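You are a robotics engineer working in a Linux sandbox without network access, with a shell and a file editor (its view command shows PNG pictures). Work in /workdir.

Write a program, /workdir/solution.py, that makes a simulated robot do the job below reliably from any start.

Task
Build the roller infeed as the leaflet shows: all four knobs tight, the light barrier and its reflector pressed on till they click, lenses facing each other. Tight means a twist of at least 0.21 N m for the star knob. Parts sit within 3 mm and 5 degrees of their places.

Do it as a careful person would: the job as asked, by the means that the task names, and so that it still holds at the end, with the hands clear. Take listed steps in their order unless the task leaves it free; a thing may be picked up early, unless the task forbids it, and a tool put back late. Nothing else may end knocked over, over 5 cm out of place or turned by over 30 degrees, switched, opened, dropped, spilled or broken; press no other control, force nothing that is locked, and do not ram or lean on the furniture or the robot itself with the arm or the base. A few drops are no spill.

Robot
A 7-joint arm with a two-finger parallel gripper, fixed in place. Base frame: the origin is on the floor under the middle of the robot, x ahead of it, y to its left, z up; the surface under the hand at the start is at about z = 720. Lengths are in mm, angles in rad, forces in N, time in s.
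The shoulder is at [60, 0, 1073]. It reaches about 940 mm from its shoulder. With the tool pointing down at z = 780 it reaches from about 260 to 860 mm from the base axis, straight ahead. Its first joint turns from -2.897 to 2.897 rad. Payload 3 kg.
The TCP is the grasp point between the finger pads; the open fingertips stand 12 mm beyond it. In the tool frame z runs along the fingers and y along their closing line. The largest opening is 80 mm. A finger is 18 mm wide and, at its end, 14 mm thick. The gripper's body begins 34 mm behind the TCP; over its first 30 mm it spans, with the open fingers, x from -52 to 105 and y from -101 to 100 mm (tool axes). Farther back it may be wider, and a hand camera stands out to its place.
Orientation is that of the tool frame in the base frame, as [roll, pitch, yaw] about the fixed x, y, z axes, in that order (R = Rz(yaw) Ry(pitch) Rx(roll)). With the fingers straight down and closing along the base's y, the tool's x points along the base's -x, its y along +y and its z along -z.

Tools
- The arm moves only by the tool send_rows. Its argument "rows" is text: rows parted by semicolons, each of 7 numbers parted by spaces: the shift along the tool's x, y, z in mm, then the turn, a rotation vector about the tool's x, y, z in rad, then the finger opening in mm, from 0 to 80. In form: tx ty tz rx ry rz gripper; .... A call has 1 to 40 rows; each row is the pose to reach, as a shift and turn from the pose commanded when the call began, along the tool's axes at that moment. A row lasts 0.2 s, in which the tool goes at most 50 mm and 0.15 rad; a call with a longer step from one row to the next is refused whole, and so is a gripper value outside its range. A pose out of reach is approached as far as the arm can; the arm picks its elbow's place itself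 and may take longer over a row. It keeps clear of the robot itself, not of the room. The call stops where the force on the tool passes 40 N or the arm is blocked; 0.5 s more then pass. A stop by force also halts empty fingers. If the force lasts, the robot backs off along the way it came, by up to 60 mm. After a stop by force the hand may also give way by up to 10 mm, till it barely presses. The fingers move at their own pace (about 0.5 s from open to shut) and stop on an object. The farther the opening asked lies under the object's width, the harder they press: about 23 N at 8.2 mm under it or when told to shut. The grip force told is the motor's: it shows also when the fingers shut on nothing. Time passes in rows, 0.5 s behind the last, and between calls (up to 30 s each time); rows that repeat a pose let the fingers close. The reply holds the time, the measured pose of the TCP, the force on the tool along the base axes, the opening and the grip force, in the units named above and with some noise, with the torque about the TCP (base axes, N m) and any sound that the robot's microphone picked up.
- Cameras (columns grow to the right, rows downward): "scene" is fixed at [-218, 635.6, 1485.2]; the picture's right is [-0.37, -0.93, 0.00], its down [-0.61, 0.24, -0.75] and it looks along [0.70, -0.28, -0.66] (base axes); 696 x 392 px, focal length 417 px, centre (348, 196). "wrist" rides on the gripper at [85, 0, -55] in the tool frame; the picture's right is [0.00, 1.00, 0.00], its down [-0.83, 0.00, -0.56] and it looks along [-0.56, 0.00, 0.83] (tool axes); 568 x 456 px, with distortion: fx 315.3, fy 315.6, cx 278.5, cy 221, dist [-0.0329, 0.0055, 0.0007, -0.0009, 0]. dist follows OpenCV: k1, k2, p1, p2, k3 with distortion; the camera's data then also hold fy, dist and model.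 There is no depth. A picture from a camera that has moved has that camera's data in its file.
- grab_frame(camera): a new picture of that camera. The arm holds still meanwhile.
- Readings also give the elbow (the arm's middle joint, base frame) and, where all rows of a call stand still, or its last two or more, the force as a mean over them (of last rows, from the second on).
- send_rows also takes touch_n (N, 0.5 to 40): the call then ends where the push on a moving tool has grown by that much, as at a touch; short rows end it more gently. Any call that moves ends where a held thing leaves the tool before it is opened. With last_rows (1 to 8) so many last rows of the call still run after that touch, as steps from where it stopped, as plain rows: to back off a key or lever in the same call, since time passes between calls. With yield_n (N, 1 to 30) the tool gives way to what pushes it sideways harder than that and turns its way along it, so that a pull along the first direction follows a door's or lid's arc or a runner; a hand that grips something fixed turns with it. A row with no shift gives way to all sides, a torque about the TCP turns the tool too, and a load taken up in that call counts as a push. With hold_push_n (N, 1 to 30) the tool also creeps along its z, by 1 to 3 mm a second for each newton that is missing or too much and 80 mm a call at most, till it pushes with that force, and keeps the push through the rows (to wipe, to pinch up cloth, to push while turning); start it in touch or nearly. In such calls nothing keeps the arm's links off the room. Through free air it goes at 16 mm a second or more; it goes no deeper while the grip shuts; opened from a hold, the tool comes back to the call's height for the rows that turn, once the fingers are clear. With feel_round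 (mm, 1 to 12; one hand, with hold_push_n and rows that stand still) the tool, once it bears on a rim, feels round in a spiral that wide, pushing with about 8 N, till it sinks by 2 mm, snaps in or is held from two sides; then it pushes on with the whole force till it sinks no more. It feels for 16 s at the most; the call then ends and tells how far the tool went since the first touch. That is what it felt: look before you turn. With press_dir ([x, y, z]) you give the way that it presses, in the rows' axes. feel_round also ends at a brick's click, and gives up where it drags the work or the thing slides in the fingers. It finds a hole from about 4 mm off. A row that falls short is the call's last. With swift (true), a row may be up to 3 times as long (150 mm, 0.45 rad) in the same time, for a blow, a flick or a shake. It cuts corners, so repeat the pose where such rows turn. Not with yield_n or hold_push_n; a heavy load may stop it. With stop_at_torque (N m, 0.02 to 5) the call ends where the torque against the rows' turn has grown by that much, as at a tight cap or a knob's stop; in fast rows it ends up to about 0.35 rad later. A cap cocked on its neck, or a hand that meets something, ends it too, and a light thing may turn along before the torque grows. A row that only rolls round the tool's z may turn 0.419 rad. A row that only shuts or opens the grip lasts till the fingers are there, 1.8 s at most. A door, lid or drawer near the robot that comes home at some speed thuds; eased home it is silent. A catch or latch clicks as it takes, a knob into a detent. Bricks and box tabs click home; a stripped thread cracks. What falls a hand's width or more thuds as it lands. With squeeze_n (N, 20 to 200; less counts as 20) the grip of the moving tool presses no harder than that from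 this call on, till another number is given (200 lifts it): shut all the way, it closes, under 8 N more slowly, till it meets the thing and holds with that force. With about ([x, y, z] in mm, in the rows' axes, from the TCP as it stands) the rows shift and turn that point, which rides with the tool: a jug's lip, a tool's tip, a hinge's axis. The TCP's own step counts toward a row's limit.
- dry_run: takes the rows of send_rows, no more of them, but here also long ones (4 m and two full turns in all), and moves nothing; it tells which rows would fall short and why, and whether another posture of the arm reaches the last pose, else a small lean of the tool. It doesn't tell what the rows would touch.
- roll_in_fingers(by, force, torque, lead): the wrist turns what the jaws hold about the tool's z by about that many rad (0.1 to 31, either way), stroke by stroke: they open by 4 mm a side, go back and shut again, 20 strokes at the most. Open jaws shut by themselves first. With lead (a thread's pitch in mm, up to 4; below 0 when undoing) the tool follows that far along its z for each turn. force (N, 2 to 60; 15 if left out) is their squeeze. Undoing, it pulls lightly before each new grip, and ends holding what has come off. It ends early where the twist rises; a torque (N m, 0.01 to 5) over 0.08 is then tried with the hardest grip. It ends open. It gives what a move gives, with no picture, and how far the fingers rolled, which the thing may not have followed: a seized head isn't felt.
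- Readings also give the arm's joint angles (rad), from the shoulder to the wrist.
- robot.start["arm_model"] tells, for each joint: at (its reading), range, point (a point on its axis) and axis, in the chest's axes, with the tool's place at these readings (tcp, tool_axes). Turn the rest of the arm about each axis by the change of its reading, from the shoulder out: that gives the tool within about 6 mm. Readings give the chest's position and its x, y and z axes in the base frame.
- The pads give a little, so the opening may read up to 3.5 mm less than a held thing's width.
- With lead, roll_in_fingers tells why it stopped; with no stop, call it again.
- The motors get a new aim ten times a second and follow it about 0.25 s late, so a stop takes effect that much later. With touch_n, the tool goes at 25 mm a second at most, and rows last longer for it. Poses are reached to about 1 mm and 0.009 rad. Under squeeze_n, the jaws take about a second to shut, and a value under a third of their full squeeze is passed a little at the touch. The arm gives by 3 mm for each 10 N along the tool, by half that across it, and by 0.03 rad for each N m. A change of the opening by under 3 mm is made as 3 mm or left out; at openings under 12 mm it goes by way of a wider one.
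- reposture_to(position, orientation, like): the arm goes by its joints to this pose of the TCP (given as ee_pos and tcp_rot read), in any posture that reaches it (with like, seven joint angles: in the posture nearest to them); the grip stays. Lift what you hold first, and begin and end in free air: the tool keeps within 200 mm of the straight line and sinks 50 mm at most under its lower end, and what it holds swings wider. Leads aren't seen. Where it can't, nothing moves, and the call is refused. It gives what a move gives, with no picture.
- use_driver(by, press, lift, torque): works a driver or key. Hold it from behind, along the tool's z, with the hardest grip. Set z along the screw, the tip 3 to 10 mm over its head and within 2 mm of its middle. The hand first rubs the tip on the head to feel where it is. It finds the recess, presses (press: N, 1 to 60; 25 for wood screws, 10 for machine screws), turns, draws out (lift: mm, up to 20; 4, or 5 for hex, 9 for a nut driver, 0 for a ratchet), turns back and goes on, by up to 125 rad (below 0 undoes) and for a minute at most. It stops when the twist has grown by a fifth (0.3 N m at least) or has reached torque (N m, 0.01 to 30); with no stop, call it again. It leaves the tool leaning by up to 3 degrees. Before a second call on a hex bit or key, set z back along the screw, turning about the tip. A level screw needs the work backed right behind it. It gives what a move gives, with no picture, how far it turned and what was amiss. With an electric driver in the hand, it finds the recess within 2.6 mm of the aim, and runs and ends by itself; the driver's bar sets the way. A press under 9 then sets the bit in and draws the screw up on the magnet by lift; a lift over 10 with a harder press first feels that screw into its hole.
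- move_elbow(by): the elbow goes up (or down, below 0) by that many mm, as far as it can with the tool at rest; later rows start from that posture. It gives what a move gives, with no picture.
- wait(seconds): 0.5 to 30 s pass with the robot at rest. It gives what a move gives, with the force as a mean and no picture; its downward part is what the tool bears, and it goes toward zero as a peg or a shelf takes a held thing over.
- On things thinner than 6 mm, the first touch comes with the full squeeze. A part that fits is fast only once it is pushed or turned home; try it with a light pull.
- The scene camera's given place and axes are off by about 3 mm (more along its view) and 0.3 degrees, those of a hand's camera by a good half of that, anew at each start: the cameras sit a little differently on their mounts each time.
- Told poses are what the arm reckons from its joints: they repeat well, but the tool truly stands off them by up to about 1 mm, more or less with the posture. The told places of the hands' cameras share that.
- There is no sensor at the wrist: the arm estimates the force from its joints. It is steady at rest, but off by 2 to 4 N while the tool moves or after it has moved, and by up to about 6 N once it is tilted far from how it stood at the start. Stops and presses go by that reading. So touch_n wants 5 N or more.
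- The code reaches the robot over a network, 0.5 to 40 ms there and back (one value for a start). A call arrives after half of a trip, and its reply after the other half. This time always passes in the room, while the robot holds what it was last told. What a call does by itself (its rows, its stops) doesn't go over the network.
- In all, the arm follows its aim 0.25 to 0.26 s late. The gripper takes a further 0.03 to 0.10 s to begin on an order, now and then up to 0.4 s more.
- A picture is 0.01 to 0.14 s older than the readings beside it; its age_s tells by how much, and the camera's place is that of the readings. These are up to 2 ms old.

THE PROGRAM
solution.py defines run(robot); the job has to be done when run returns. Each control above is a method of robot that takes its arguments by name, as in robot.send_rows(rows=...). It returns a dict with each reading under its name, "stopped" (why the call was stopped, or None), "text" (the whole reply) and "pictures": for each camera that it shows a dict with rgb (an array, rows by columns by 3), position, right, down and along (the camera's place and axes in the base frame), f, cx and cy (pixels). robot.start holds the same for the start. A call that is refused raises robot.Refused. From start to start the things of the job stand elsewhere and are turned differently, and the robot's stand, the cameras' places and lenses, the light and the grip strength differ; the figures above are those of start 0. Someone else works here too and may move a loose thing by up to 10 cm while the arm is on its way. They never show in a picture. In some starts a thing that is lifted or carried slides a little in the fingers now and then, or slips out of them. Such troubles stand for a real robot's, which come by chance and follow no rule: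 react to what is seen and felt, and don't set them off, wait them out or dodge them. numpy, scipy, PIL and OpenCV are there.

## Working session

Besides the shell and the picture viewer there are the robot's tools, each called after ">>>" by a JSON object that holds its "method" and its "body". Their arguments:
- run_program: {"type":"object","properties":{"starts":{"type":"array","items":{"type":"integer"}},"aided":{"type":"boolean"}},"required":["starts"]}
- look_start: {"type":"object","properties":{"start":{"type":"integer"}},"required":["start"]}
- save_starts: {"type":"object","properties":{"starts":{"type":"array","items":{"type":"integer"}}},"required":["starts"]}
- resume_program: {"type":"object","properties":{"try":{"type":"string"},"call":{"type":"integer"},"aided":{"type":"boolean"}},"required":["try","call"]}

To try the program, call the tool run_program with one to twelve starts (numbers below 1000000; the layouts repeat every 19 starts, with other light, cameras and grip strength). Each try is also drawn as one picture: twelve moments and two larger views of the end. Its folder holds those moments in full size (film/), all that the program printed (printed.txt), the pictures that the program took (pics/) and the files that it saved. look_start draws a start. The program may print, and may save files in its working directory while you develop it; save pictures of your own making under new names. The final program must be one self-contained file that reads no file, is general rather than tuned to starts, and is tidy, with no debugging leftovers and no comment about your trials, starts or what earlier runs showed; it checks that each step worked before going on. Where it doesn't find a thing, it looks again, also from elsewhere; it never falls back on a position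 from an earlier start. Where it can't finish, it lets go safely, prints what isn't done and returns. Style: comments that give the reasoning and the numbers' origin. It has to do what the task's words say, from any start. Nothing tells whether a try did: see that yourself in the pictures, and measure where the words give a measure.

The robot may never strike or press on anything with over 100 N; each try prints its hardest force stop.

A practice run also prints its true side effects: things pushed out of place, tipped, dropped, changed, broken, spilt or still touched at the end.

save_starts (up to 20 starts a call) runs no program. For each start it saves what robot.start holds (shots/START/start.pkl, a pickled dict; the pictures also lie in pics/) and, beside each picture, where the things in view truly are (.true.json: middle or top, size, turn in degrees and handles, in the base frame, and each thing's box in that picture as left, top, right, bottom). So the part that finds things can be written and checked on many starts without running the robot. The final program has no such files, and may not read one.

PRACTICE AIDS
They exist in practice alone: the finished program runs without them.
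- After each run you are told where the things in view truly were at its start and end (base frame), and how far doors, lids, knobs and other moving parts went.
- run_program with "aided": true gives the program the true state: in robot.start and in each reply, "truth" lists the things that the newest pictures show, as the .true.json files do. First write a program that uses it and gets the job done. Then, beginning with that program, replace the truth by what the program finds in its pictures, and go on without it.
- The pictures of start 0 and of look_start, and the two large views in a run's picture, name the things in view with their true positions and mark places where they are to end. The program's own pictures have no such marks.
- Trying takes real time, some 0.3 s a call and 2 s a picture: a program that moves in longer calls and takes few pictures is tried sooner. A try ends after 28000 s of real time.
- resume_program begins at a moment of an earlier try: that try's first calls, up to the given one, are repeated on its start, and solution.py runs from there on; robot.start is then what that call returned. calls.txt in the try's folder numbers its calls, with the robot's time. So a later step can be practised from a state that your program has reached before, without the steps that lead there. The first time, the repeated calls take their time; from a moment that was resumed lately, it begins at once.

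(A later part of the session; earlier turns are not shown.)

>>> {"method": "run_program", "body": {"starts": [0,1,2,3], "aided": true}}

```text
start 0: the program ran to its end; ended at 1430 s after 727 calls; force stops 0; side effects: none; picture: runs/028_start0/film.png
truly, at the start (base frame, mm): roller frame middle [574.0, 394.0, 748.0], turned -45.0 degrees; roller middle [194.0, 463.0, 741.0], turned 44.0 degrees; roller middle [230.0, 498.0, 741.0], turned 44.0 degrees; roller middle [266.0, 533.0, 741.0], turned 44.0 degrees; roller middle [273.0, 319.0, 735.0], turned -135.0 degrees; roller middle [325.0, 616.0, 741.0], turned 44.0 degrees; roller middle [466.0, 727.0, 735.0], turned -12.0 degrees; guide rail middle [410.0, 357.0, 734.0], turned -49.0 degrees; guide rail middle [376.0, 304.0, 734.0], turned 138.0 degrees; end stop middle [878.0, 148.0, 753.0], turned 66.0 degrees; star knob middle [722.0, 63.0, 735.0], turned -27.0 degrees; star knob middle [784.0, 254.0, 735.0], turned 107.0 degrees; star knob middle [574.0, 104.0, 735.0], turned -34.0 degrees; star knob middle [735.0, 212.0, 735.0], turned 115.0 degrees; light barrier middle [638.0, 135.0, 730.0], turned -55.0 degrees; reflector middle [668.0, 11.0, 728.0], turned -136.0 degrees
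truly, at the end (base frame, mm): roller frame middle [573.0, 393.0, 748.0], turned -45.0 degrees; roller middle [612.0, 354.0, 757.0], turned -45.0 degrees; roller middle [578.0, 388.0, 757.0], turned -45.0 degrees; roller middle [511.0, 454.0, 757.0], turned -45.0 degrees; roller middle [545.0, 421.0, 757.0], turned 135.0 degrees; roller middle [478.0, 487.0, 757.0], turned -45.0 degrees; roller middle [646.0, 321.0, 757.0], turned -45.0 degrees; guide rail middle [598.0, 473.0, 780.0], turned -45.0 degrees; guide rail middle [494.0, 368.0, 780.0], turned 135.0 degrees; end stop middle [673.0, 293.0, 765.0], turned 135.0 degrees; star knob middle [540.0, 316.0, 791.0], turned -176.0 degrees; star knob middle [549.0, 525.0, 791.0], turned 161.0 degrees; star knob middle [440.0, 415.0, 791.0], turned -163.0 degrees; star knob middle [649.0, 426.0, 791.0], turned 148.0 degrees; light barrier middle [640.0, 190.0, 741.0], turned -116.0 degrees; reflector middle [713.0, 366.0, 787.0], turned -45.0 degrees
star knob: the part slipped out of the fingers
light barrier: out of reach
light barrier: out of reach
light barrier: out of reach
light barrier: out of reach
light barrier: out of reach
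light barrier: out of reach
light barrier: out of reach
light barrier: out of reach
light barrier: out of reach
light barrier: out of reach
light barrier: out of reach
light barrier: out of reach
light barrier: out of reach
light barrier: out of reach
light barrier: out of reach
Stopped: no try with the light barrier worked.
Stopped: the arm doesn't reach along that way.
Not mounted: light barrier.
calls 727 real 1009 sim 1430 {'grab': 91, 'send': 748, 'repo': 5, 'move': 0}

start 1: the program ran to its end; ended at 1518 s after 764 calls; force stops 0; side effects: none; picture: runs/028_start1/film.png
truly, at the start (base frame, mm): roller frame middle [604.0, -27.0, 748.0], turned -91.0 degrees; roller middle [350.0, 249.0, 741.0], turned 2.0 degrees; roller middle [401.0, 227.0, 741.0], turned 3.0 degrees; roller middle [451.0, 229.0, 741.0], turned 3.0 degrees; roller middle [501.0, 232.0, 741.0], turned 3.0 degrees; roller middle [551.0, 234.0, 741.0], turned 3.0 degrees; roller middle [681.0, 223.0, 735.0], turned 8.0 degrees; guide rail middle [426.0, 20.0, 734.0], turned 96.0 degrees; guide rail middle [336.0, -56.0, 734.0], turned 93.0 degrees; end stop middle [706.0, -336.0, 753.0], turned 68.0 degrees; star knob middle [420.0, -198.0, 735.0], turned -80.0 degrees; star knob middle [344.0, -449.0, 735.0], turned 44.0 degrees; star knob middle [445.0, -432.0, 735.0], turned 116.0 degrees; star knob middle [666.0, -268.0, 735.0], turned -174.0 degrees; light barrier middle [524.0, -371.0, 730.0], turned 57.0 degrees; reflector middle [451.0, -344.0, 728.0], turned 136.0 degrees
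truly, at the end (base frame, mm): roller frame middle [604.0, -27.0, 748.0], turned -91.0 degrees; roller middle [602.0, -128.0, 757.0], turned -91.0 degrees; roller middle [603.0, -81.0, 757.0], turned -91.0 degrees; roller middle [604.0, -34.0, 757.0], turned -91.0 degrees; roller middle [605.0, 12.0, 757.0], turned -91.0 degrees; roller middle [606.0, 60.0, 757.0], turned -91.0 degrees; roller middle [608.0, 107.0, 757.0], turned 89.0 degrees; guide rail middle [680.0, 11.0, 780.0], turned -91.0 degrees; guide rail middle [531.0, 13.0, 780.0], turned 88.0 degrees; end stop middle [600.0, -167.0, 765.0], turned 89.0 degrees; star knob middle [529.0, 84.0, 791.0], turned -167.0 degrees; star knob middle [685.0, 81.0, 791.0], turned 10.0 degrees; star knob middle [525.0, -56.0, 791.0], turned 176.0 degrees; star knob middle [679.0, -60.0, 791.0], turned 176.0 degrees; light barrier middle [522.0, -143.0, 787.0], turned -91.0 degrees; reflector middle [680.0, -147.0, 787.0], turned -91.0 degrees
The roller infeed is built.
calls 764 real 1085 sim 1518 {'grab': 89, 'send': 831, 'repo': 7}

start 2: the program ran to its end; ended at 1401 s after 667 calls; force stops 0; side effects: none; picture: runs/028_start2/film.png
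truly, at the start (base frame, mm): roller frame middle [472.0, 436.0, 748.0], turned 133.0 degrees; roller middle [105.0, 411.0, 735.0], turned -132.0 degrees; roller middle [169.0, 525.0, 741.0], turned 40.0 degrees; roller middle [207.0, 557.0, 741.0], turned 40.0 degrees; roller middle [246.0, 589.0, 741.0], turned 40.0 degrees; roller middle [284.0, 621.0, 741.0], turned 40.0 degrees; roller middle [423.0, 748.0, 735.0], turned 36.0 degrees; guide rail middle [377.0, 345.0, 734.0], turned -47.0 degrees; guide rail middle [270.0, 299.0, 734.0], turned 121.0 degrees; end stop middle [706.0, 292.0, 753.0], turned -49.0 degrees; star knob middle [771.0, 232.0, 735.0], turned 26.0 degrees; star knob middle [564.0, 135.0, 735.0], turned 87.0 degrees; star knob middle [679.0, 112.0, 735.0], turned 0.0 degrees; star knob middle [424.0, 182.0, 735.0], turned -93.0 degrees; light barrier middle [699.0, 367.0, 730.0], turned 69.0 degrees; reflector middle [745.0, 166.0, 728.0], turned 38.0 degrees
truly, at the end (base frame, mm): roller frame middle [472.0, 435.0, 748.0], turned 133.0 degrees; roller middle [403.0, 511.0, 757.0], turned 133.0 degrees; roller middle [467.0, 441.0, 757.0], turned -47.0 degrees; roller middle [498.0, 407.0, 757.0], turned -47.0 degrees; roller middle [531.0, 372.0, 757.0], turned -47.0 degrees; roller middle [563.0, 338.0, 757.0], turned -47.0 degrees; roller middle [435.0, 476.0, 757.0], turned -47.0 degrees; guide rail middle [444.0, 356.0, 780.0], turned 133.0 degrees; guide rail middle [552.0, 457.0, 780.0], turned -47.0 degrees; end stop middle [375.0, 539.0, 765.0], turned -47.0 degrees; star knob middle [604.0, 408.0, 791.0], turned 43.0 degrees; star knob middle [489.0, 302.0, 791.0], turned -103.0 degrees; star knob middle [393.0, 405.0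, 791.0], turned -126.0 degrees; star knob middle [506.0, 510.0, 791.0], turned -128.0 degrees; light barrier middle [449.0, 576.0, 787.0], turned 133.0 degrees; reflector middle [334.0, 468.0, 787.0], turned 133.0 degrees
star knob: it has turned in the fingers
The roller infeed is built.
calls 667 real 971 sim 1401 {'grab': 76, 'send': 750, 'repo': 4}

start 3: the program ran to its end; ended at 1890 s after 942 calls; force stops 0; side effects: none; picture: runs/028_start3/film.png
truly, at the start (base frame, mm): roller frame middle [491.0, 352.0, 748.0], turned -45.0 degrees; roller middle [118.0, 405.0, 741.0], turned 45.0 degrees; roller middle [154.0, 440.0, 741.0], turned 45.0 degrees; roller middle [189.0, 475.0, 741.0], turned 45.0 degrees; roller middle [225.0, 510.0, 741.0], turned 45.0 degrees; roller middle [260.0, 545.0, 741.0], turned 45.0 degrees; roller middle [348.0, 618.0, 735.0], turned 48.0 degrees; guide rail middle [324.0, 302.0, 734.0], turned 133.0 degrees; guide rail middle [323.0, 164.0, 734.0], turned -34.0 degrees; end stop middle [700.0, 198.0, 753.0], turned 39.0 degrees; star knob middle [635.0, -93.0, 735.0], turned 149.0 degrees; star knob middle [653.0, 91.0, 735.0], turned 178.0 degrees; star knob middle [665.0, 17.0, 735.0], turned -125.0 degrees; star knob middle [626.0, 178.0, 735.0], turned 128.0 degrees; light barrier middle [794.0, 136.0, 730.0], turned -126.0 degrees; reflector middle [796.0, 222.0, 728.0], turned 135.0 degrees
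truly, at the end (base frame, mm): roller frame middle [490.0, 351.0, 748.0], turned -45.0 degrees; roller middle [563.0, 280.0, 757.0], turned -45.0 degrees; roller middle [529.0, 313.0, 757.0], turned -45.0 degrees; roller middle [495.0, 346.0, 757.0], turned -45.0 degrees; roller middle [462.0, 379.0, 757.0], turned -45.0 degrees; roller middle [396.0, 446.0, 757.0], turned -45.0 degrees; roller middle [429.0, 412.0, 757.0], turned -45.0 degrees; guide rail middle [515.0, 432.0, 780.0], turned -45.0 degrees; guide rail middle [411.0, 326.0, 780.0], turned 135.0 degrees; end stop middle [591.0, 252.0, 765.0], turned 135.0 degrees; star knob middle [357.0, 374.0, 791.0], turned -152.0 degrees; star knob middle [568.0, 383.0, 791.0], turned -24.0 degrees; star knob middle [457.0, 274.0, 791.0], turned -172.0 degrees; star knob middle [466.0, 483.0, 791.0], turned -153.0 degrees; light barrier middle [518.0, 212.0, 787.0], turned -45.0 degrees; reflector middle [630.0, 324.0, 787.0], turned -45.0 degrees
end stop: the part slipped out of the fingers
star knob: the arm doesn't reach along that way
star knob: the arm doesn't reach along that way
star knob: the arm doesn't reach along that way
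star knob: the arm doesn't reach along that way
star knob: the arm doesn't reach along that way
star knob: the arm doesn't reach along that way
star knob: the arm doesn't reach along that way
star knob: the arm doesn't reach along that way
star knob: the arm doesn't reach along that way
reflector: the part slipped out of the fingers
light barrier: the part slipped out of the fingers
light barrier: the part slipped out of the fingers
The roller infeed is built.
calls 942 real 1271 sim 1890 {'grab': 115, 'send': 947, 'repo': 12, 'move': 3}
```

```bash
cd /workdir && wc -l src/*.py && cat src/10_head.py src/40_arm.py
```

```text
   95 src/10_head.py
  153 src/20_shapes.py
  146 src/25_parts.py
  241 src/30_vision.py
  226 src/35_search.py
  106 src/38_relief.py
  177 src/40_arm.py
  156 src/45_plan.py
  220 src/50_bench.py
  375 src/60_job.py
 1895 total
import collections
import functools
import itertools

import cv2
import numpy as np
from scipy import ndimage
from scipy.spatial.transform import Rotation


class Setback(Exception):
    """A step went wrong in a way that a new look and a new try may mend."""


# ---------------------------------------------------------------------------
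# Poses: 4 x 4 matrices, lengths in mm.
# ---------------------------------------------------------------------------

X, Y, Z = np.eye(3)
QUARTER, HALF = np.pi / 2, np.pi  # of a turn
TABLE = 720.0  # height of the bench top, from the task
SHOULDER = np.array([60.0, 0.0, 1073.0])  # from the task


def unit(v):
    v = np.asarray(v, float)
    return v / np.maximum(np.linalg.norm(v, axis=-1, keepdims=True), 1e-9)


def pose(place=(0, 0, 0), axes=np.eye(3)):
    T = np.eye(4)
    T[:3, :3], T[:3, 3] = axes, place
    return T


def shift(x=0.0, y=0.0, z=0.0):
    return pose((x, y, z))


def turn(vector):
    return pose(axes=Rotation.from_rotvec(np.asarray(vector, float)).as_matrix())


def turn_of(T):
    return Rotation.from_matrix(T[:3, :3]).as_rotvec()


def inverse(T):
    return pose(-T[:3, :3].T @ T[:3, 3], T[:3, :3].T)


def apply(T, points):
    return np.asarray(points, float) @ T[:3, :3].T + T[:3, 3]


def nudge(six):
    """The small move given by a shift and a rotation vector."""
    return shift(*six[:3]) @ turn(six[3:])


def six_of(T):
    return np.r_[T[:3, 3], turn_of(T)]


def turned_about(T, point, vector):
    """T after a turn about a point, both given in the base frame."""
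    return shift(*point) @ turn(vector) @ shift(*-np.asarray(point)) @ T


def bearing(v):
    return float(np.arctan2(v[1], v[0]))


def wrap(angle):
    return (angle + np.pi) % (2 * np.pi) - np.pi


def angle_between(a, b):
    return float(np.arccos(np.clip(unit(a) @ unit(b), -1, 1)))


def spaced(a, b, pitch):
    """Even steps from a to b, both included, none longer than the pitch."""
    return np.linspace(a, b, int(np.ceil(np.linalg.norm(np.subtract(b, a)) / pitch)) + 1)


def level(T):
    """The pose on the bench top under T, with T's heading."""
    return shift(T[0, 3], T[1, 3], TABLE) @ turn(Z * bearing(T[:3, 0]))


def cross2(a, b):
    return a[..., 0] * b[..., 1] - a[..., 1] * b[..., 0]


# ---------------------------------------------------------------------------
# The hand and the arm.
# ---------------------------------------------------------------------------

@functools.cache
def fingers(gap, margin=0):
    """Both fingers in the tool's axes, fattened by a margin. They flare toward the body."""
    inner, outer, half = gap / 2 - margin / 2, gap / 2 + 14 + margin, 9.5 + margin
    side = np.array([(inner, 12.5), (outer, 12.5), (outer, -8), (outer + 12, -25), (outer + 12, -40),
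                     (inner + 8, -40), (inner + 8, -22), (inner, -11)])
    return Shape("black", Prism(side, -half, half, "x"), Prism(side * [-1, 1], -half, half, "x"))


# The body, its plug, the camera on its bracket, and the arm's last link. The outer sizes are the
# task's; the rest is measured from the hand's outline in the scene camera.
BODY = Shape("metal", box(-22, 22, -101, 101, -60, -34), box(-32, 32, -101, 101, -100, -50),
             box(-52, -22, -17, 17, -84, -48),
             Prism([(-84, 20), (-64, 20), (-64, 75), (-52, 97), (-72, 109), (-88, 90)], -26, 26, "y"),
             Prism(circle(55, facets=12), -260, -100))
LINK_RADIUS = 60.0  # of the wrist and the forearm
# Headings are counted from the radial direction. The last joint is at mid-range at this one.
MID_HEADING = 0.785
HALF_STEP = np.array([0.5, 0.5, 0.5, 0.0045, 0.0045, 0.0045])  # the task: poses are reached to 1 mm and 0.009 rad


def down(heading, lean=0.0):
    """The tool pointing down with its camera behind it, then leaned toward the heading."""
    return turn(Z * heading) @ turn(-Y * lean) @ pose(axes=np.diag([-1.0, 1, -1]))


def radial(point):
    return bearing(np.asarray(point)[:3] - SHOULDER)


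def polar(T):
    """A tool pose as radius, bearing, height, tilt (two) and heading.

    Straight lines in these numbers go round the robot, and never through the last joint's stop.
    """
    way = radial(T[:3, 3])
    local = turn(-Z * way) @ pose(axes=T[:3, :3])
    tilt = unit(np.cross(-Z, local[:3, 2])) * angle_between(-Z, local[:3, 2])
    heading = wrap(bearing(-(turn(-tilt) @ local)[:3, 0]) - MID_HEADING) + MID_HEADING
    return np.array([np.linalg.norm((T[:3, 3] - SHOULDER)[:2]), way, T[2, 3], *tilt[:2], heading])


def from_polar(numbers):
    radius, way, height, tilt_x, tilt_y, heading = numbers
    return (shift(*SHOULDER[:2], height) @ turn(Z * way) @ shift(radius) @ turn([tilt_x, tilt_y, 0])
            @ down(heading))


def sweep(start, goal, mm, rad):
    """Poses from start to goal, both included, about so far apart."""
    a, b = polar(start), polar(goal)
    step = b - a
    length = np.linalg.norm([step[0], step[1] * max(a[0], b[0]), step[2]])
    count = int(max(length / mm, (np.linalg.norm(step[3:]) + abs(step[1])) / rad)) + 1
    return [from_polar(numbers) for numbers in np.linspace(a, b, count + 1)]


def divided(poses, mm, rad):
    """The way through these poses in even rows of at most that length, without the first pose."""
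    steps = [six_of(inverse(a) @ b) for a, b in zip(poses, poses[1:])]
    ends = np.cumsum([0, *(max(np.linalg.norm(s[:3]) / mm, np.linalg.norm(s[3:]) / rad, 1e-6) for s in steps)])
    rows = []
    for at in spaced(0, ends[-1], 1)[1:]:
        k = min(np.searchsorted(ends, at), len(steps)) - 1
        rows.append(poses[k] @ nudge(steps[k] * (at - ends[k]) / (ends[k + 1] - ends[k])))
    return rows


class Linkage:
    """The arm's joints, to tell beforehand where a way leads them."""

    def __init__(self, start):
        model = start["arm_model"]
        chest = pose(start["chest position"], np.transpose(start["chest axes"]))
        self.points, self.axes = apply(chest, model["point"]), unit(model["axis"]) @ chest[:3, :3].T
        self.at, self.range = np.array(model["at"]), np.array(model["range"])
        self.range[3, 0] = 0.47  # the elbow is stretched here, as its links are cranked
        self.tool = chest @ pose(model["tcp"], Rotation.from_matrix(np.transpose(model["tool_axes"])).as_matrix())

    def place(self, joints):
        """The tool's pose, and a point on each joint's axis and its direction."""
        T, lines = np.eye(4), []
        turns = Rotation.from_rotvec(self.axes * (joints - self.at)[:, None]).as_matrix()
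        for turned, point, axis in zip(turns, self.points, self.axes):
            lines.append((apply(T, point), T[:3, :3] @ axis))
            T = T @ pose(point - turned @ point, turned)
        return T @ self.tool, *map(np.array, zip(*lines))

    def track(self, joints, poses, margin):
        """The joints at the last pose, or None if one comes within the margin of its limit.

        Like the robot, it takes the least change of the joints for each step.
        """
        for goal in [*poses, poses[-1], poses[-1]]:
            tool, points, axes = self.place(joints)
            J = np.c_[np.cross(axes, tool[:3, 3] - points) / 1000, axes].T
            miss = np.r_[(goal[:3, 3] - tool[:3, 3]) / 1000, turn_of(goal @ inverse(tool))]
            joints = joints + J.T @ np.linalg.solve(J @ J.T + 1e-5 * np.eye(6), miss)
            if (joints < self.range[:, 0] + margin).any() or (joints > self.range[:, 1] - margin).any():
                return None
        return joints if np.linalg.norm(miss) < 0.002 else None

    def posture(self, tool):
        """The joints for this pose with the elbow up, or None if the arm can't keep it with ease."""
        joints = np.array([radial(tool[:3, 3]), 0.4, 0, 1.9, 0, HALF - 2.3, -polar(tool)[5]])
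        return self.track(joints, sweep(self.place(joints)[0], tool, 60, 0.2), 0.15)

    def wrist(self, joints):
        """Middles of balls that cover the wrist, with its bulge to the left, and the forearm."""
        _, points, axes = self.place(joints)
        return np.r_[[points[5] + 65 * axes[5]], np.linspace(points[5], points[3], 6)]


class Arm:
    """Moves the robot through poses, and keeps its last readings."""

    def __init__(self, robot):
        self.robot, self.linkage = robot, Linkage(robot.start)
        self.note(robot.start)
        self.aim, self.opening = self.tool, 80.0
        self.camera = inverse(self.tool) @ told_pose(robot.start["pictures"]["wrist"])

    def note(self, reply):
        self.reply, self.gap, self.joints = reply, reply["finger_gap"], np.array(reply["joint angles"])
        self.tool = pose(reply["ee_pos"], Rotation.from_euler("xyz", reply["tcp_rot"]).as_matrix())

    def do(self, control, **arguments):
        """A control after which the robot aims at where it stands. Returns the reply's text."""
        self.note(control(**arguments))
        self.aim = self.tool
        return self.reply["text"]

    def follow(self, poses, **options):
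        """One row for each pose. Returns whether a touch or twist that was asked for ended them."""
        for first in range(0, len(poses), 40):
            batch = poses[first:first + 40]
            rows = ";".join(" ".join(f"{n:.4f}" for n in (*six_of(inverse(self.aim) @ T), self.opening))
                            for T in batch)
            text = self.do(self.robot.send_rows, rows=rows, **options)
            stopped = self.reply["stopped"] or ""
            if "left the tool" in stopped:
                raise Setback("the part slipped out of the fingers")
            if "asked" in stopped:
                return True
            if "hold_push_n" not in options:
                if stopped or "out of reach" in text:
                    raise Setback(stopped or "out of reach")
                # The robot's true aim lies within half a step of its resolution from where it stands.
                self.aim = self.tool @ nudge(six_of(inverse(self.tool) @ batch[-1]).clip(-HALF_STEP, HALF_STEP))
        return False

    def line(self, goal, mm=20, **options):
        """Straight to a pose. The last row is repeated, as the arm follows late."""
        return self.follow([*divided([self.aim, goal], mm, 0.13), goal], **options)

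    def set_jaws(self, opening, **options):
        self.opening = opening
        self.follow([self.aim] * 3, **options)

    def reaches(self, poses):
        return self.linkage.track(self.joints, poses, 0.04) is not None

    def raise_elbow(self):
        self.do(self.robot.move_elbow, by=200)

    def straighten(self):
        """Undoes the elbow's drift to one side, since the plans count on it being up."""
        joints = self.linkage.posture(self.aim)
        if joints is not None and np.abs(joints - self.joints).max() > 0.3:
            self.do(self.robot.reposture_to, position=self.aim[:3, 3].tolist(), like=joints.tolist(),
                    orientation=Rotation.from_matrix(self.aim[:3, :3]).as_euler("xyz").tolist())
```

```bash
cd /workdir && cat src/45_plan.py src/50_bench.py
```

```text
# ---------------------------------------------------------------------------
# Planning: where the hand has room, how to hold a part, and where to set it down for a new hold.
# ---------------------------------------------------------------------------

class Relief:
    """The heights of the fixed things and of some (shape, pose), and the room that they leave."""

    def __init__(self, fixed, things, linkage, margin):
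        self.linkage, self.margin, self.tight = linkage, margin, fixed.copy()
        for shape, T in things:
            points = apply(T, shape.skin(1.4))
            np.maximum.at(self.tight, cells(points), points[:, 2] - TABLE)
        self.roomy, self.wide = grown(self.tight, margin), grown(self.tight, LINK_RADIUS)

    @staticmethod
    def room(heights, points):
        return (points[:, 2] - TABLE - heights[cells(points)]).min()

    def body_room(self, tool):
        """The room under the hand beyond the margin. Its rounded edges give it 3 mm more than BODY."""
        return self.room(self.roomy, apply(tool, BODY.skin(10))) + 3 - self.margin

    def finger_room(self, tool, gap, margin):
        return self.room(self.tight, apply(tool, fingers(round(gap), margin).skin(3)))

    def admits(self, tool):
        """Whether the arm reaches this pose, with room for all but the fingers."""
        joints = self.linkage.posture(tool) if self.body_room(tool) > 0 else None
        return joints is not None and self.room(self.wide, self.linkage.wrist(joints)) > LINK_RADIUS

    def way(self, start, goal, gap, load):
        """Poses from start to goal, raised over what lies between. `load` is held: points in the tool's axes."""
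        points = np.vstack([BODY.skin(10), fingers(round(gap), 2).skin(6), load])
        poses = sweep(start, goal, 10, 0.06)
        need = np.array([15 - self.room(self.roomy, apply(T, points)) for T in poses]).clip(0)
        apart = np.abs(np.subtract.outer(*[np.arange(len(poses))] * 2))
        lift = (need - 8 * (apart - 3).clip(0)).max(1)  # ramps, level for 3 steps since rows cut corners
        return [start, *(shift(z=up) @ T for up, T in zip(lift, poses)), goal]


# The tool's pose in the part's axes: as it comes to take the part, and once the jaws are shut.
Hold = collections.namedtuple("Hold", "coming pose width cost")
# One carry: the openings to take the part and to let it go, its pose then, and whether that is its seat.
Move = collections.namedtuple("Move", "hold take goal leave seated")
HOVER = 35.0  # the hand comes and goes along its z for this far
# How much wider than the part the jaws open, and the margin asked for round the fingers then.
# The last is for the rollers, whose gaps are barely wider than a finger.
SLACKS = ((16, 2), (10, 0), (6, -3))
MARGINS = (8, 4, 0)  # round the hand's body; the narrow ones serve only where nothing else does
MOST_LEAN = 1.1  # beyond it the hand's plug comes down on the bench


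@functools.cache
def holds_of(kind):
    """Every pinch, from both sides, at every 15 degrees about its closing line, and at every depth."""
    holds = []
    for pinch, side, step, slant in itertools.product(kind.pinches, (1, -1), range(24), kind.slants):
        y, z = side * pinch.across, X if abs(pinch.across[2]) > 0.9 else -Z
        T, leaned = pose(pinch.point, np.c_[np.cross(y, z), y, z]), turn(Y * step * HALF / 12)
        holds += [Hold(*(U @ leaned @ shift(z=-short) for U in (T @ turn(X * slant), T)),
                       pinch.width, pinch.cost + short / 8) for short in pinch.shorts]
    return holds


@functools.cache
def clears_part(kind, index):
    """Whether the open hand keeps off the part that it is to hold."""
    hold = holds_of(kind)[index]
    points = apply(inverse(hold.pose), kind.shape.skin(6))
    return min(BODY.distance(points).min() - 3, fingers(round(hold.width) + 5).distance(points).min()) > 0


def awkwardness(tools, widths, most_lean):
    """A cost for each pose of the tool; infinite where it leans too far or the bench is in the way.

    Slanted fingers may start nearer to the bench, as the lower one rises while it shuts.
    """
    up, height = tools[:, 2, :3], tools[:, 2, 3] - TABLE
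    lean, slant = np.arccos(-up[:, 2].clip(-1, 1)), np.abs(up[:, 1])
    tips = height + 12.5 * up[:, 2] - 9 * np.abs(up[:, 0]) - (widths / 2 + 15) * slant
    body = height + (up @ BODY.corners.T).min(1)
    fine = (lean < most_lean) & (slant < 0.5) & (tips > 2.4 - 8 * slant) & (body > 6)
    return np.where(fine, 1.5 * lean + 3 * slant, np.inf)


def twists(tools):
    """About how far the last joint stands from mid-range at each pose of the tool."""
    out = tools[:, :2, 3] - SHOULDER[:2]
    return wrap(np.arctan2(tools[:, 1, 1], tools[:, 0, 1]) - np.arctan2(out[:, 1], out[:, 0]) - QUARTER - MID_HEADING)


class Planner:
    """Finds the next carry that brings one part nearer to its seat."""

    def __init__(self, kind, relief, spots, seat, blocked):
        self.kind, self.relief, self.spots, self.blocked = kind, relief, spots, blocked
        self.seats = [seat @ twin for twin in kind.twins]

    def opening(self, tool, width):
        """The widest opening with which the hand can come to this pose round a part, or None."""
        if any((np.abs(six_of(inverse(U) @ tool)) < (15, 15, 15, 0.15, 0.15, 0.15)).all() for U in self.blocked):
            return None
        back = tool @ shift(z=-HOVER)
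        for slack, margin in SLACKS:
            gap = min(width + slack, 80)
            if min(self.relief.finger_room(U, gap, margin) for U in (tool, back)) > 0.5:
                return gap if self.relief.body_room(back) > 0 and self.relief.admits(tool) else None
        return None

    def options(self, T, goals, seating, held):
        """(hold, opening, goal) for the holds that can take the part at T, the cheapest first."""
        holds = [held] if held else holds_of(self.kind)
        comings, poses, widths, costs = map(np.array, zip(*holds))
        most_lean = self.kind.lean if seating else MOST_LEAN
        costs = costs / 2 + [awkwardness(goal @ poses, widths, most_lean) for goal in goals]
        if not held:
            costs += awkwardness(T @ comings, widths, MOST_LEAN) + 0.05 * np.abs(twists(T @ comings))
        if seating:
            costs += [0.1 * np.abs(twists(goal @ poses) - twists(T @ poses)) for goal in goals]

        @functools.cache
        def take(index):
            gap = self.opening(T @ comings[index], holds[index].width)
            return gap if gap and clears_part(self.kind, index) else None

        for flat in np.argsort(costs, axis=None, kind="stable")[:np.isfinite(costs).sum()]:
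            k, index = divmod(flat, len(holds))
            if held or take(index):
                yield holds[index], None if held else take(index), goals[k]

    def stopovers(self, T, rest, hold):
        """Poses on free spots in which the part rests that way: the nearest and least turned first."""
        yaw = bearing((T @ hold.pose)[:3, 1]) - bearing((rest @ hold.pose)[:3, 1])
        near = self.spots[np.argsort(np.linalg.norm(self.spots - T[:2, 3], axis=1))[:40]]
        for spot, swing in itertools.product(near, sorted(np.radians(np.arange(-150, 181, 30)), key=abs)):
            U = shift(*spot) @ turn(Z * (yaw + swing)) @ rest
            if not self.relief.roomy[cells(apply(U, self.kind.shape.skin(6)))].any():
                yield U

    def plan(self, T, stops, held=None):
        """The first carry of a way to the seat with so many stopovers, or None. The hand may have a hold already."""
        if stops == 0:
            for hold, take, goal in self.options(T, self.seats, True, held):
                if leave := self.opening(goal @ hold.pose, hold.width):
                    return Move(hold, take, goal, leave, True)
            return None
        rests = {tuple((rest.pose @ twin)[2].round(2)): shift(z=TABLE) @ rest.pose @ twin
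                 for rest in self.kind.rests if rest.stops < stops for twin in self.kind.twins}
        for hold, take, rest in itertools.islice(self.options(T, list(rests.values()), False, held), 8):
            free = ((U, self.opening(U @ hold.pose, hold.width)) for U in self.stopovers(T, rest, hold))
            for goal, leave in itertools.islice(((U, gap) for U, gap in free if gap), 24):
                if self.plan(goal, stops - 1):
                    return Move(hold, take, goal, leave, False)
        return None


# ---------------------------------------------------------------------------
# The bench: what is known to be where, and the looks that find it out.
# ---------------------------------------------------------------------------

class Part:
    """A part that isn't yet counted as mounted. `fast` once it is felt to be tight or clicked home."""

    def __init__(self, kind, T):
        self.kind, self.pose, self.fast = kind, kind.snapped(T)[0], False

    @property
    def middle(self):
        return apply(self.pose, self.kind.shape.middle)


class Bench:
    def __init__(self, robot):
        self.robot, self.arm, self.camera = robot, Arm(robot), Camera()
        self.frame = None
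        self.loose, self.mounted = [], []  # parts; seats
        self.fixed = np.full(GRID_SIZE, TALLEST, np.float32)  # nothing is free before it is seen
        self.spots = None  # places 30 mm apart with bare bench all round

    def things(self, but=None):
        """(shape, pose) of all that is known, the frame first, but for one part."""
        if self.frame is None:
            return []
        return [(FRAME, self.frame), *((s.kind.shape, self.frame @ s.pose) for s in self.mounted),
                *((p.kind.shape, p.pose) for p in self.loose if p is not but)]

    def relief(self, but=None, margin=MARGINS[0]):
        return Relief(self.fixed, self.things(but), self.arm.linkage, margin)

    def travel(self, goal, part=None, hold=None):
        """Goes to a pose over all that is in the way, perhaps carrying a part."""
        arm = self.arm
        load = np.zeros((0, 3)) if part is None else apply(inverse(hold.pose), part.kind.shape.skin(6))
        way = self.relief(part).way(arm.aim, goal, max(arm.gap, arm.opening), load)
        rows = [*divided(way, 20 if part else 40, 0.12), goal]
        if not arm.reaches(rows):
            arm.raise_elbow()
            if not arm.reaches(rows):
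                raise Setback("the arm doesn't reach along that way")
        arm.follow(rows)

    def look(self):
        arm = self.arm
        picture = self.robot.grab_frame(camera="wrist")["pictures"]["wrist"]
        return View(picture, self.camera, arm.tool, [(fingers(round(arm.gap), 2), arm.tool)])

    def look_at(self, point, distance, pitch, heading=None):
        """A view of a point, as nearly as there is room from this distance, slant and heading."""
        arm, relief = self.arm, self.relief()
        heading = radial(point) if heading is None else heading
        changes = itertools.product(np.arange(-6, 6) * HALF / 6, (0, 0.2, -0.2, 0.4, -0.4, 0.6), (1, 1.25, 1.6, 2))
        for swing, tip, factor in sorted(changes, key=lambda c: abs(c[0]) + 2 * abs(c[1]) + 2 * c[2]):
            axes = down(heading + swing, pitch + tip - angle_between(arm.camera[:3, 2], Z))
            camera = axes @ arm.camera
            tool = shift(*(point - factor * distance * camera[:3, 2] - camera[:3, 3])) @ axes
            if relief.finger_room(tool, 80, 2) > 20 and relief.body_room(tool) > 15 and relief.admits(tool):
                self.travel(tool)
                arm.straighten()
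                if arm.opening < 80:
                    arm.set_jaws(80)
                return self.look()
        raise Setback("no room to look from")

    def find_frame(self):
        """Finds the frame roughly. The arm may hide it from the scene camera, so it steps aside."""
        for way in (None, 0.0, -1.2, 1.2, -0.6, 0.6):
            if way is not None:
                self.travel(from_polar([480, way, TABLE + 360, 0, 0, 0]))
            view = View(self.robot.grab_frame(camera="scene")["pictures"]["scene"], Camera())
            view.camera.learn_tint([view])
            if found := locate_frame([view], (shift(300, 0, TABLE), (1300, 1900, 56)), 7):
                self.frame = found.pose
                return
        raise Setback("the frame isn't to be seen")

    def facing(self):
        """The frame's place on the bench, with y away from the robot."""
        T = level(self.frame)
        return T if T[:3, 1] @ (T[:3, 3] - SHOULDER) > 0 else T @ turn(HALF * Z)

    def survey(self):
        """Views of the bench round the frame: a far row, which shows the leaflets, and a near one."""
        T = self.facing()
        columns = np.linspace(-400, 400, 5) * (1 if apply(inverse(T), self.arm.tool[:3, 3])[0] < 0 else -1)
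        for x, y, distance, pitch in [*((x, 150, 480, 0.55) for x in columns),
                                      *((x, -140, 410, 0.15) for x in columns[::-1])]:
            yield self.look_at(apply(T, [x, y, 0]), distance, pitch)

    def beside(self, view):
        """A second view for stereo. The step slants, as stereo is blind to lines along it and print runs level."""
        self.arm.line(shift(*view.told[:3, :3] @ [24, -20, 0]) @ self.arm.aim, 40)
        return self.look()

    def map_fixed(self, pairs):
        """Maps all that isn't a known thing, and where the bench is bare."""
        views, known = [left for left, _ in pairs], self.things()
        points = np.vstack([stereo(left, right, known) for left, right in pairs])
        points = points[points[:, 2] > TABLE + 15]
        points = points[bench_behind(views, points, known, 3) == 0]
        floor = np.c_[GRID.reshape(-1, 2), np.full(GRID[..., 0].size, TABLE)]
        bare = (bench_behind(views, floor, known) > 1).reshape(GRID_SIZE)
        leaflets = leaflet_heights(points, bare)
        near = grown(leaflets, 60) > 0
        self.fixed = np.where(near, leaflets, clutter_heights(points[~near[cells(points)]], bare))
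        for part in self.loose:
            if part.kind is ROLLER and part.middle[2] > TABLE + 18:
                # The board shows only in its rollers. It has six bays 50 mm apart, with ribs 10.5 mm high.
                across, along = np.abs(apply(inverse(part.pose), floor)[:, :2]).T.reshape(2, *GRID_SIZE)
                self.fixed = np.maximum(self.fixed, np.float32(10.5) * ((across < 38) & (along < 70)))
                bare &= (across > 135) | (along > 85)
        self.spots = GRID[::15, ::15][grown(np.uint8(~bare), 26)[::15, ::15] == 0]

    def explore(self):
        """Finds the frame, calibrates the wrist camera on it, and finds the parts."""
        self.find_frame()
        pairs = [(view, self.beside(view)) for view in self.survey()]
        views = [left for left, _ in pairs]
        self.camera.learn_tint(views)
        found = locate_frame(views, (self.facing(), (700, 600, 55)), 5)
        if not found:
            raise Setback("the frame isn't where the scene camera showed it")
        self.frame = level(found.pose)
        self.map_fixed(pairs)
        middle = self.facing()[:3, 3]
        around = [self.look_at(middle, 260, 0.55, radial(middle) + swing) for swing in (-1.57, 0, 1.57, 3.0)]
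        self.frame = calibrate(views, around, self.camera, self.frame)
        self.find_missing(views, self.whole())
        self.map_fixed(pairs)

    def whole(self):
        """The region in which the kit is laid out, with 10 cm to spare."""
        return self.facing() @ shift(40, -30), (1150, 720, 72)

    def missing(self, kind):
        return kind.count - sum(thing.kind is kind for thing in [*self.loose, *self.mounted])

    def find_missing(self, views, region, anyhow=False):
        """Adds the missing parts that these views show. Returns whether all are known now."""
        for kind in filter(self.missing, KINDS):
            self.loose += [Part(kind, found.pose)
                           for found in locate(views, kind, region, self.things(), self.missing(kind), anyhow)]
        return not any(map(self.missing, KINDS))

    def confirm(self, part, views):
        """Refits a part to new views. Returns whether the last of them shows it there.

        One view tells depth poorly, so the part keeps its height and tilt unless others fit better.
        """
        shape, others = part.kind.shape, self.things(part)
        free = max((fit(views, shape, part.pose, (8, 8, 4, 0.05, 0.05, 0.3), rounds=rounds, others=others)
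                    for rounds in (WIDE, COARSE)), key=lambda f: f.share)
        lying, snaps = part.kind.snapped(free.pose)
        flat = max((fit(views, shape, T, (8, 8, 0.02, 0.0003, 0.0003, 0.3), rounds=rounds, others=others)
                    for T, rounds in [(part.pose, WIDE), (part.pose, COARSE), (lying, WIDE)][:2 + snaps]),
                   key=lambda f: f.share)
        T = (free if free.share > flat.share + 0.06 else flat).pose
        if not credible(views[-1:], shape, agreement(views[-1:], shape, T, others), others):
            return False
        part.pose = T
        return True

    def frame_in(self, view, others=()):
        """The frame's pose as one close view shows it, which cancels the errors of arm and camera there."""
        others = [*self.things()[1:], *others]
        found = fit([view], FRAME, self.frame, (1, 1, 0.5, 0.002, 0.002, 0.005), rounds=FINE, others=others)
        if found.share < GOOD and found.tried > 40:
            raise Setback("the frame isn't where it was")
        return found.pose

    def review(self, views):
        """Refits the frame, and forgets the parts that these views ought to show but don't."""
        found = fit(views, FRAME, self.frame, (5, 5, 0.02, 0.0001, 0.0001, 0.02), rounds=WIDE, others=self.things()[1:])
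        if found.tried > 150:
            if found.share < GOOD:
                found = locate_frame(views, (self.facing(), (700, 600, 55)), 5) or found
            self.frame = found.pose
        for part in list(self.loose):
            corners = apply(part.pose, part.kind.shape.corners)
            showing = [view for view in views if view.within(view.project(corners), 10).all()
                       and view.hidden(corners, self.things(part)).mean() < 0.5]
            if showing and not self.confirm(part, showing):
                self.loose.remove(part)

    def search(self, point):
        """Brings what is known up to date round a place where something went wrong; if need be, everywhere."""
        if self.search_round(point):
            return
        views = list(self.survey())
        self.review(views)
        if not self.find_missing(views, self.whole()):
            self.search_round(self.frame[:3, 3])

    def search_round(self, point):
        point = np.r_[point[:2], TABLE]
        views = [self.look_at(point + 30 * Z, 280, 0.5, radial(point) + swing) for swing in (-1.2, 0.4, 2.0)]
        self.review(views)
        return (self.find_missing(views, (shift(*point), (480, 480, 72)))
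                or self.find_missing(views, (shift(*point), (420, 420, 120)), anyhow=True))

    def read_marks(self, part, view):
        """Turns a sensor's pose so that its lens and socket are where they are seen."""
        kind, axes = part.kind, part.pose[:3, :3]
        doubts = [part.pose @ flip for flip in kind.alike]
        heading = bearing(axes[:, 2] if abs(axes[2, 2]) < 0.7 else axes[:, 1])
        against = np.zeros(len(doubts))
        for swing in (0, HALF, QUARTER, -QUARTER, None):
            against += [not marks_agree(view, kind, T, self.things(part)) for T in doubts]
            least, second = np.sort(against)[:2]
            if second > 2 * least or swing is None and second > least:
                part.pose = doubts[against.argmin()]
                return
            if swing is not None:
                view = self.look_at(part.middle, 170, 0.7, heading + swing)
        raise Setback("its lens and socket can't be told")
```

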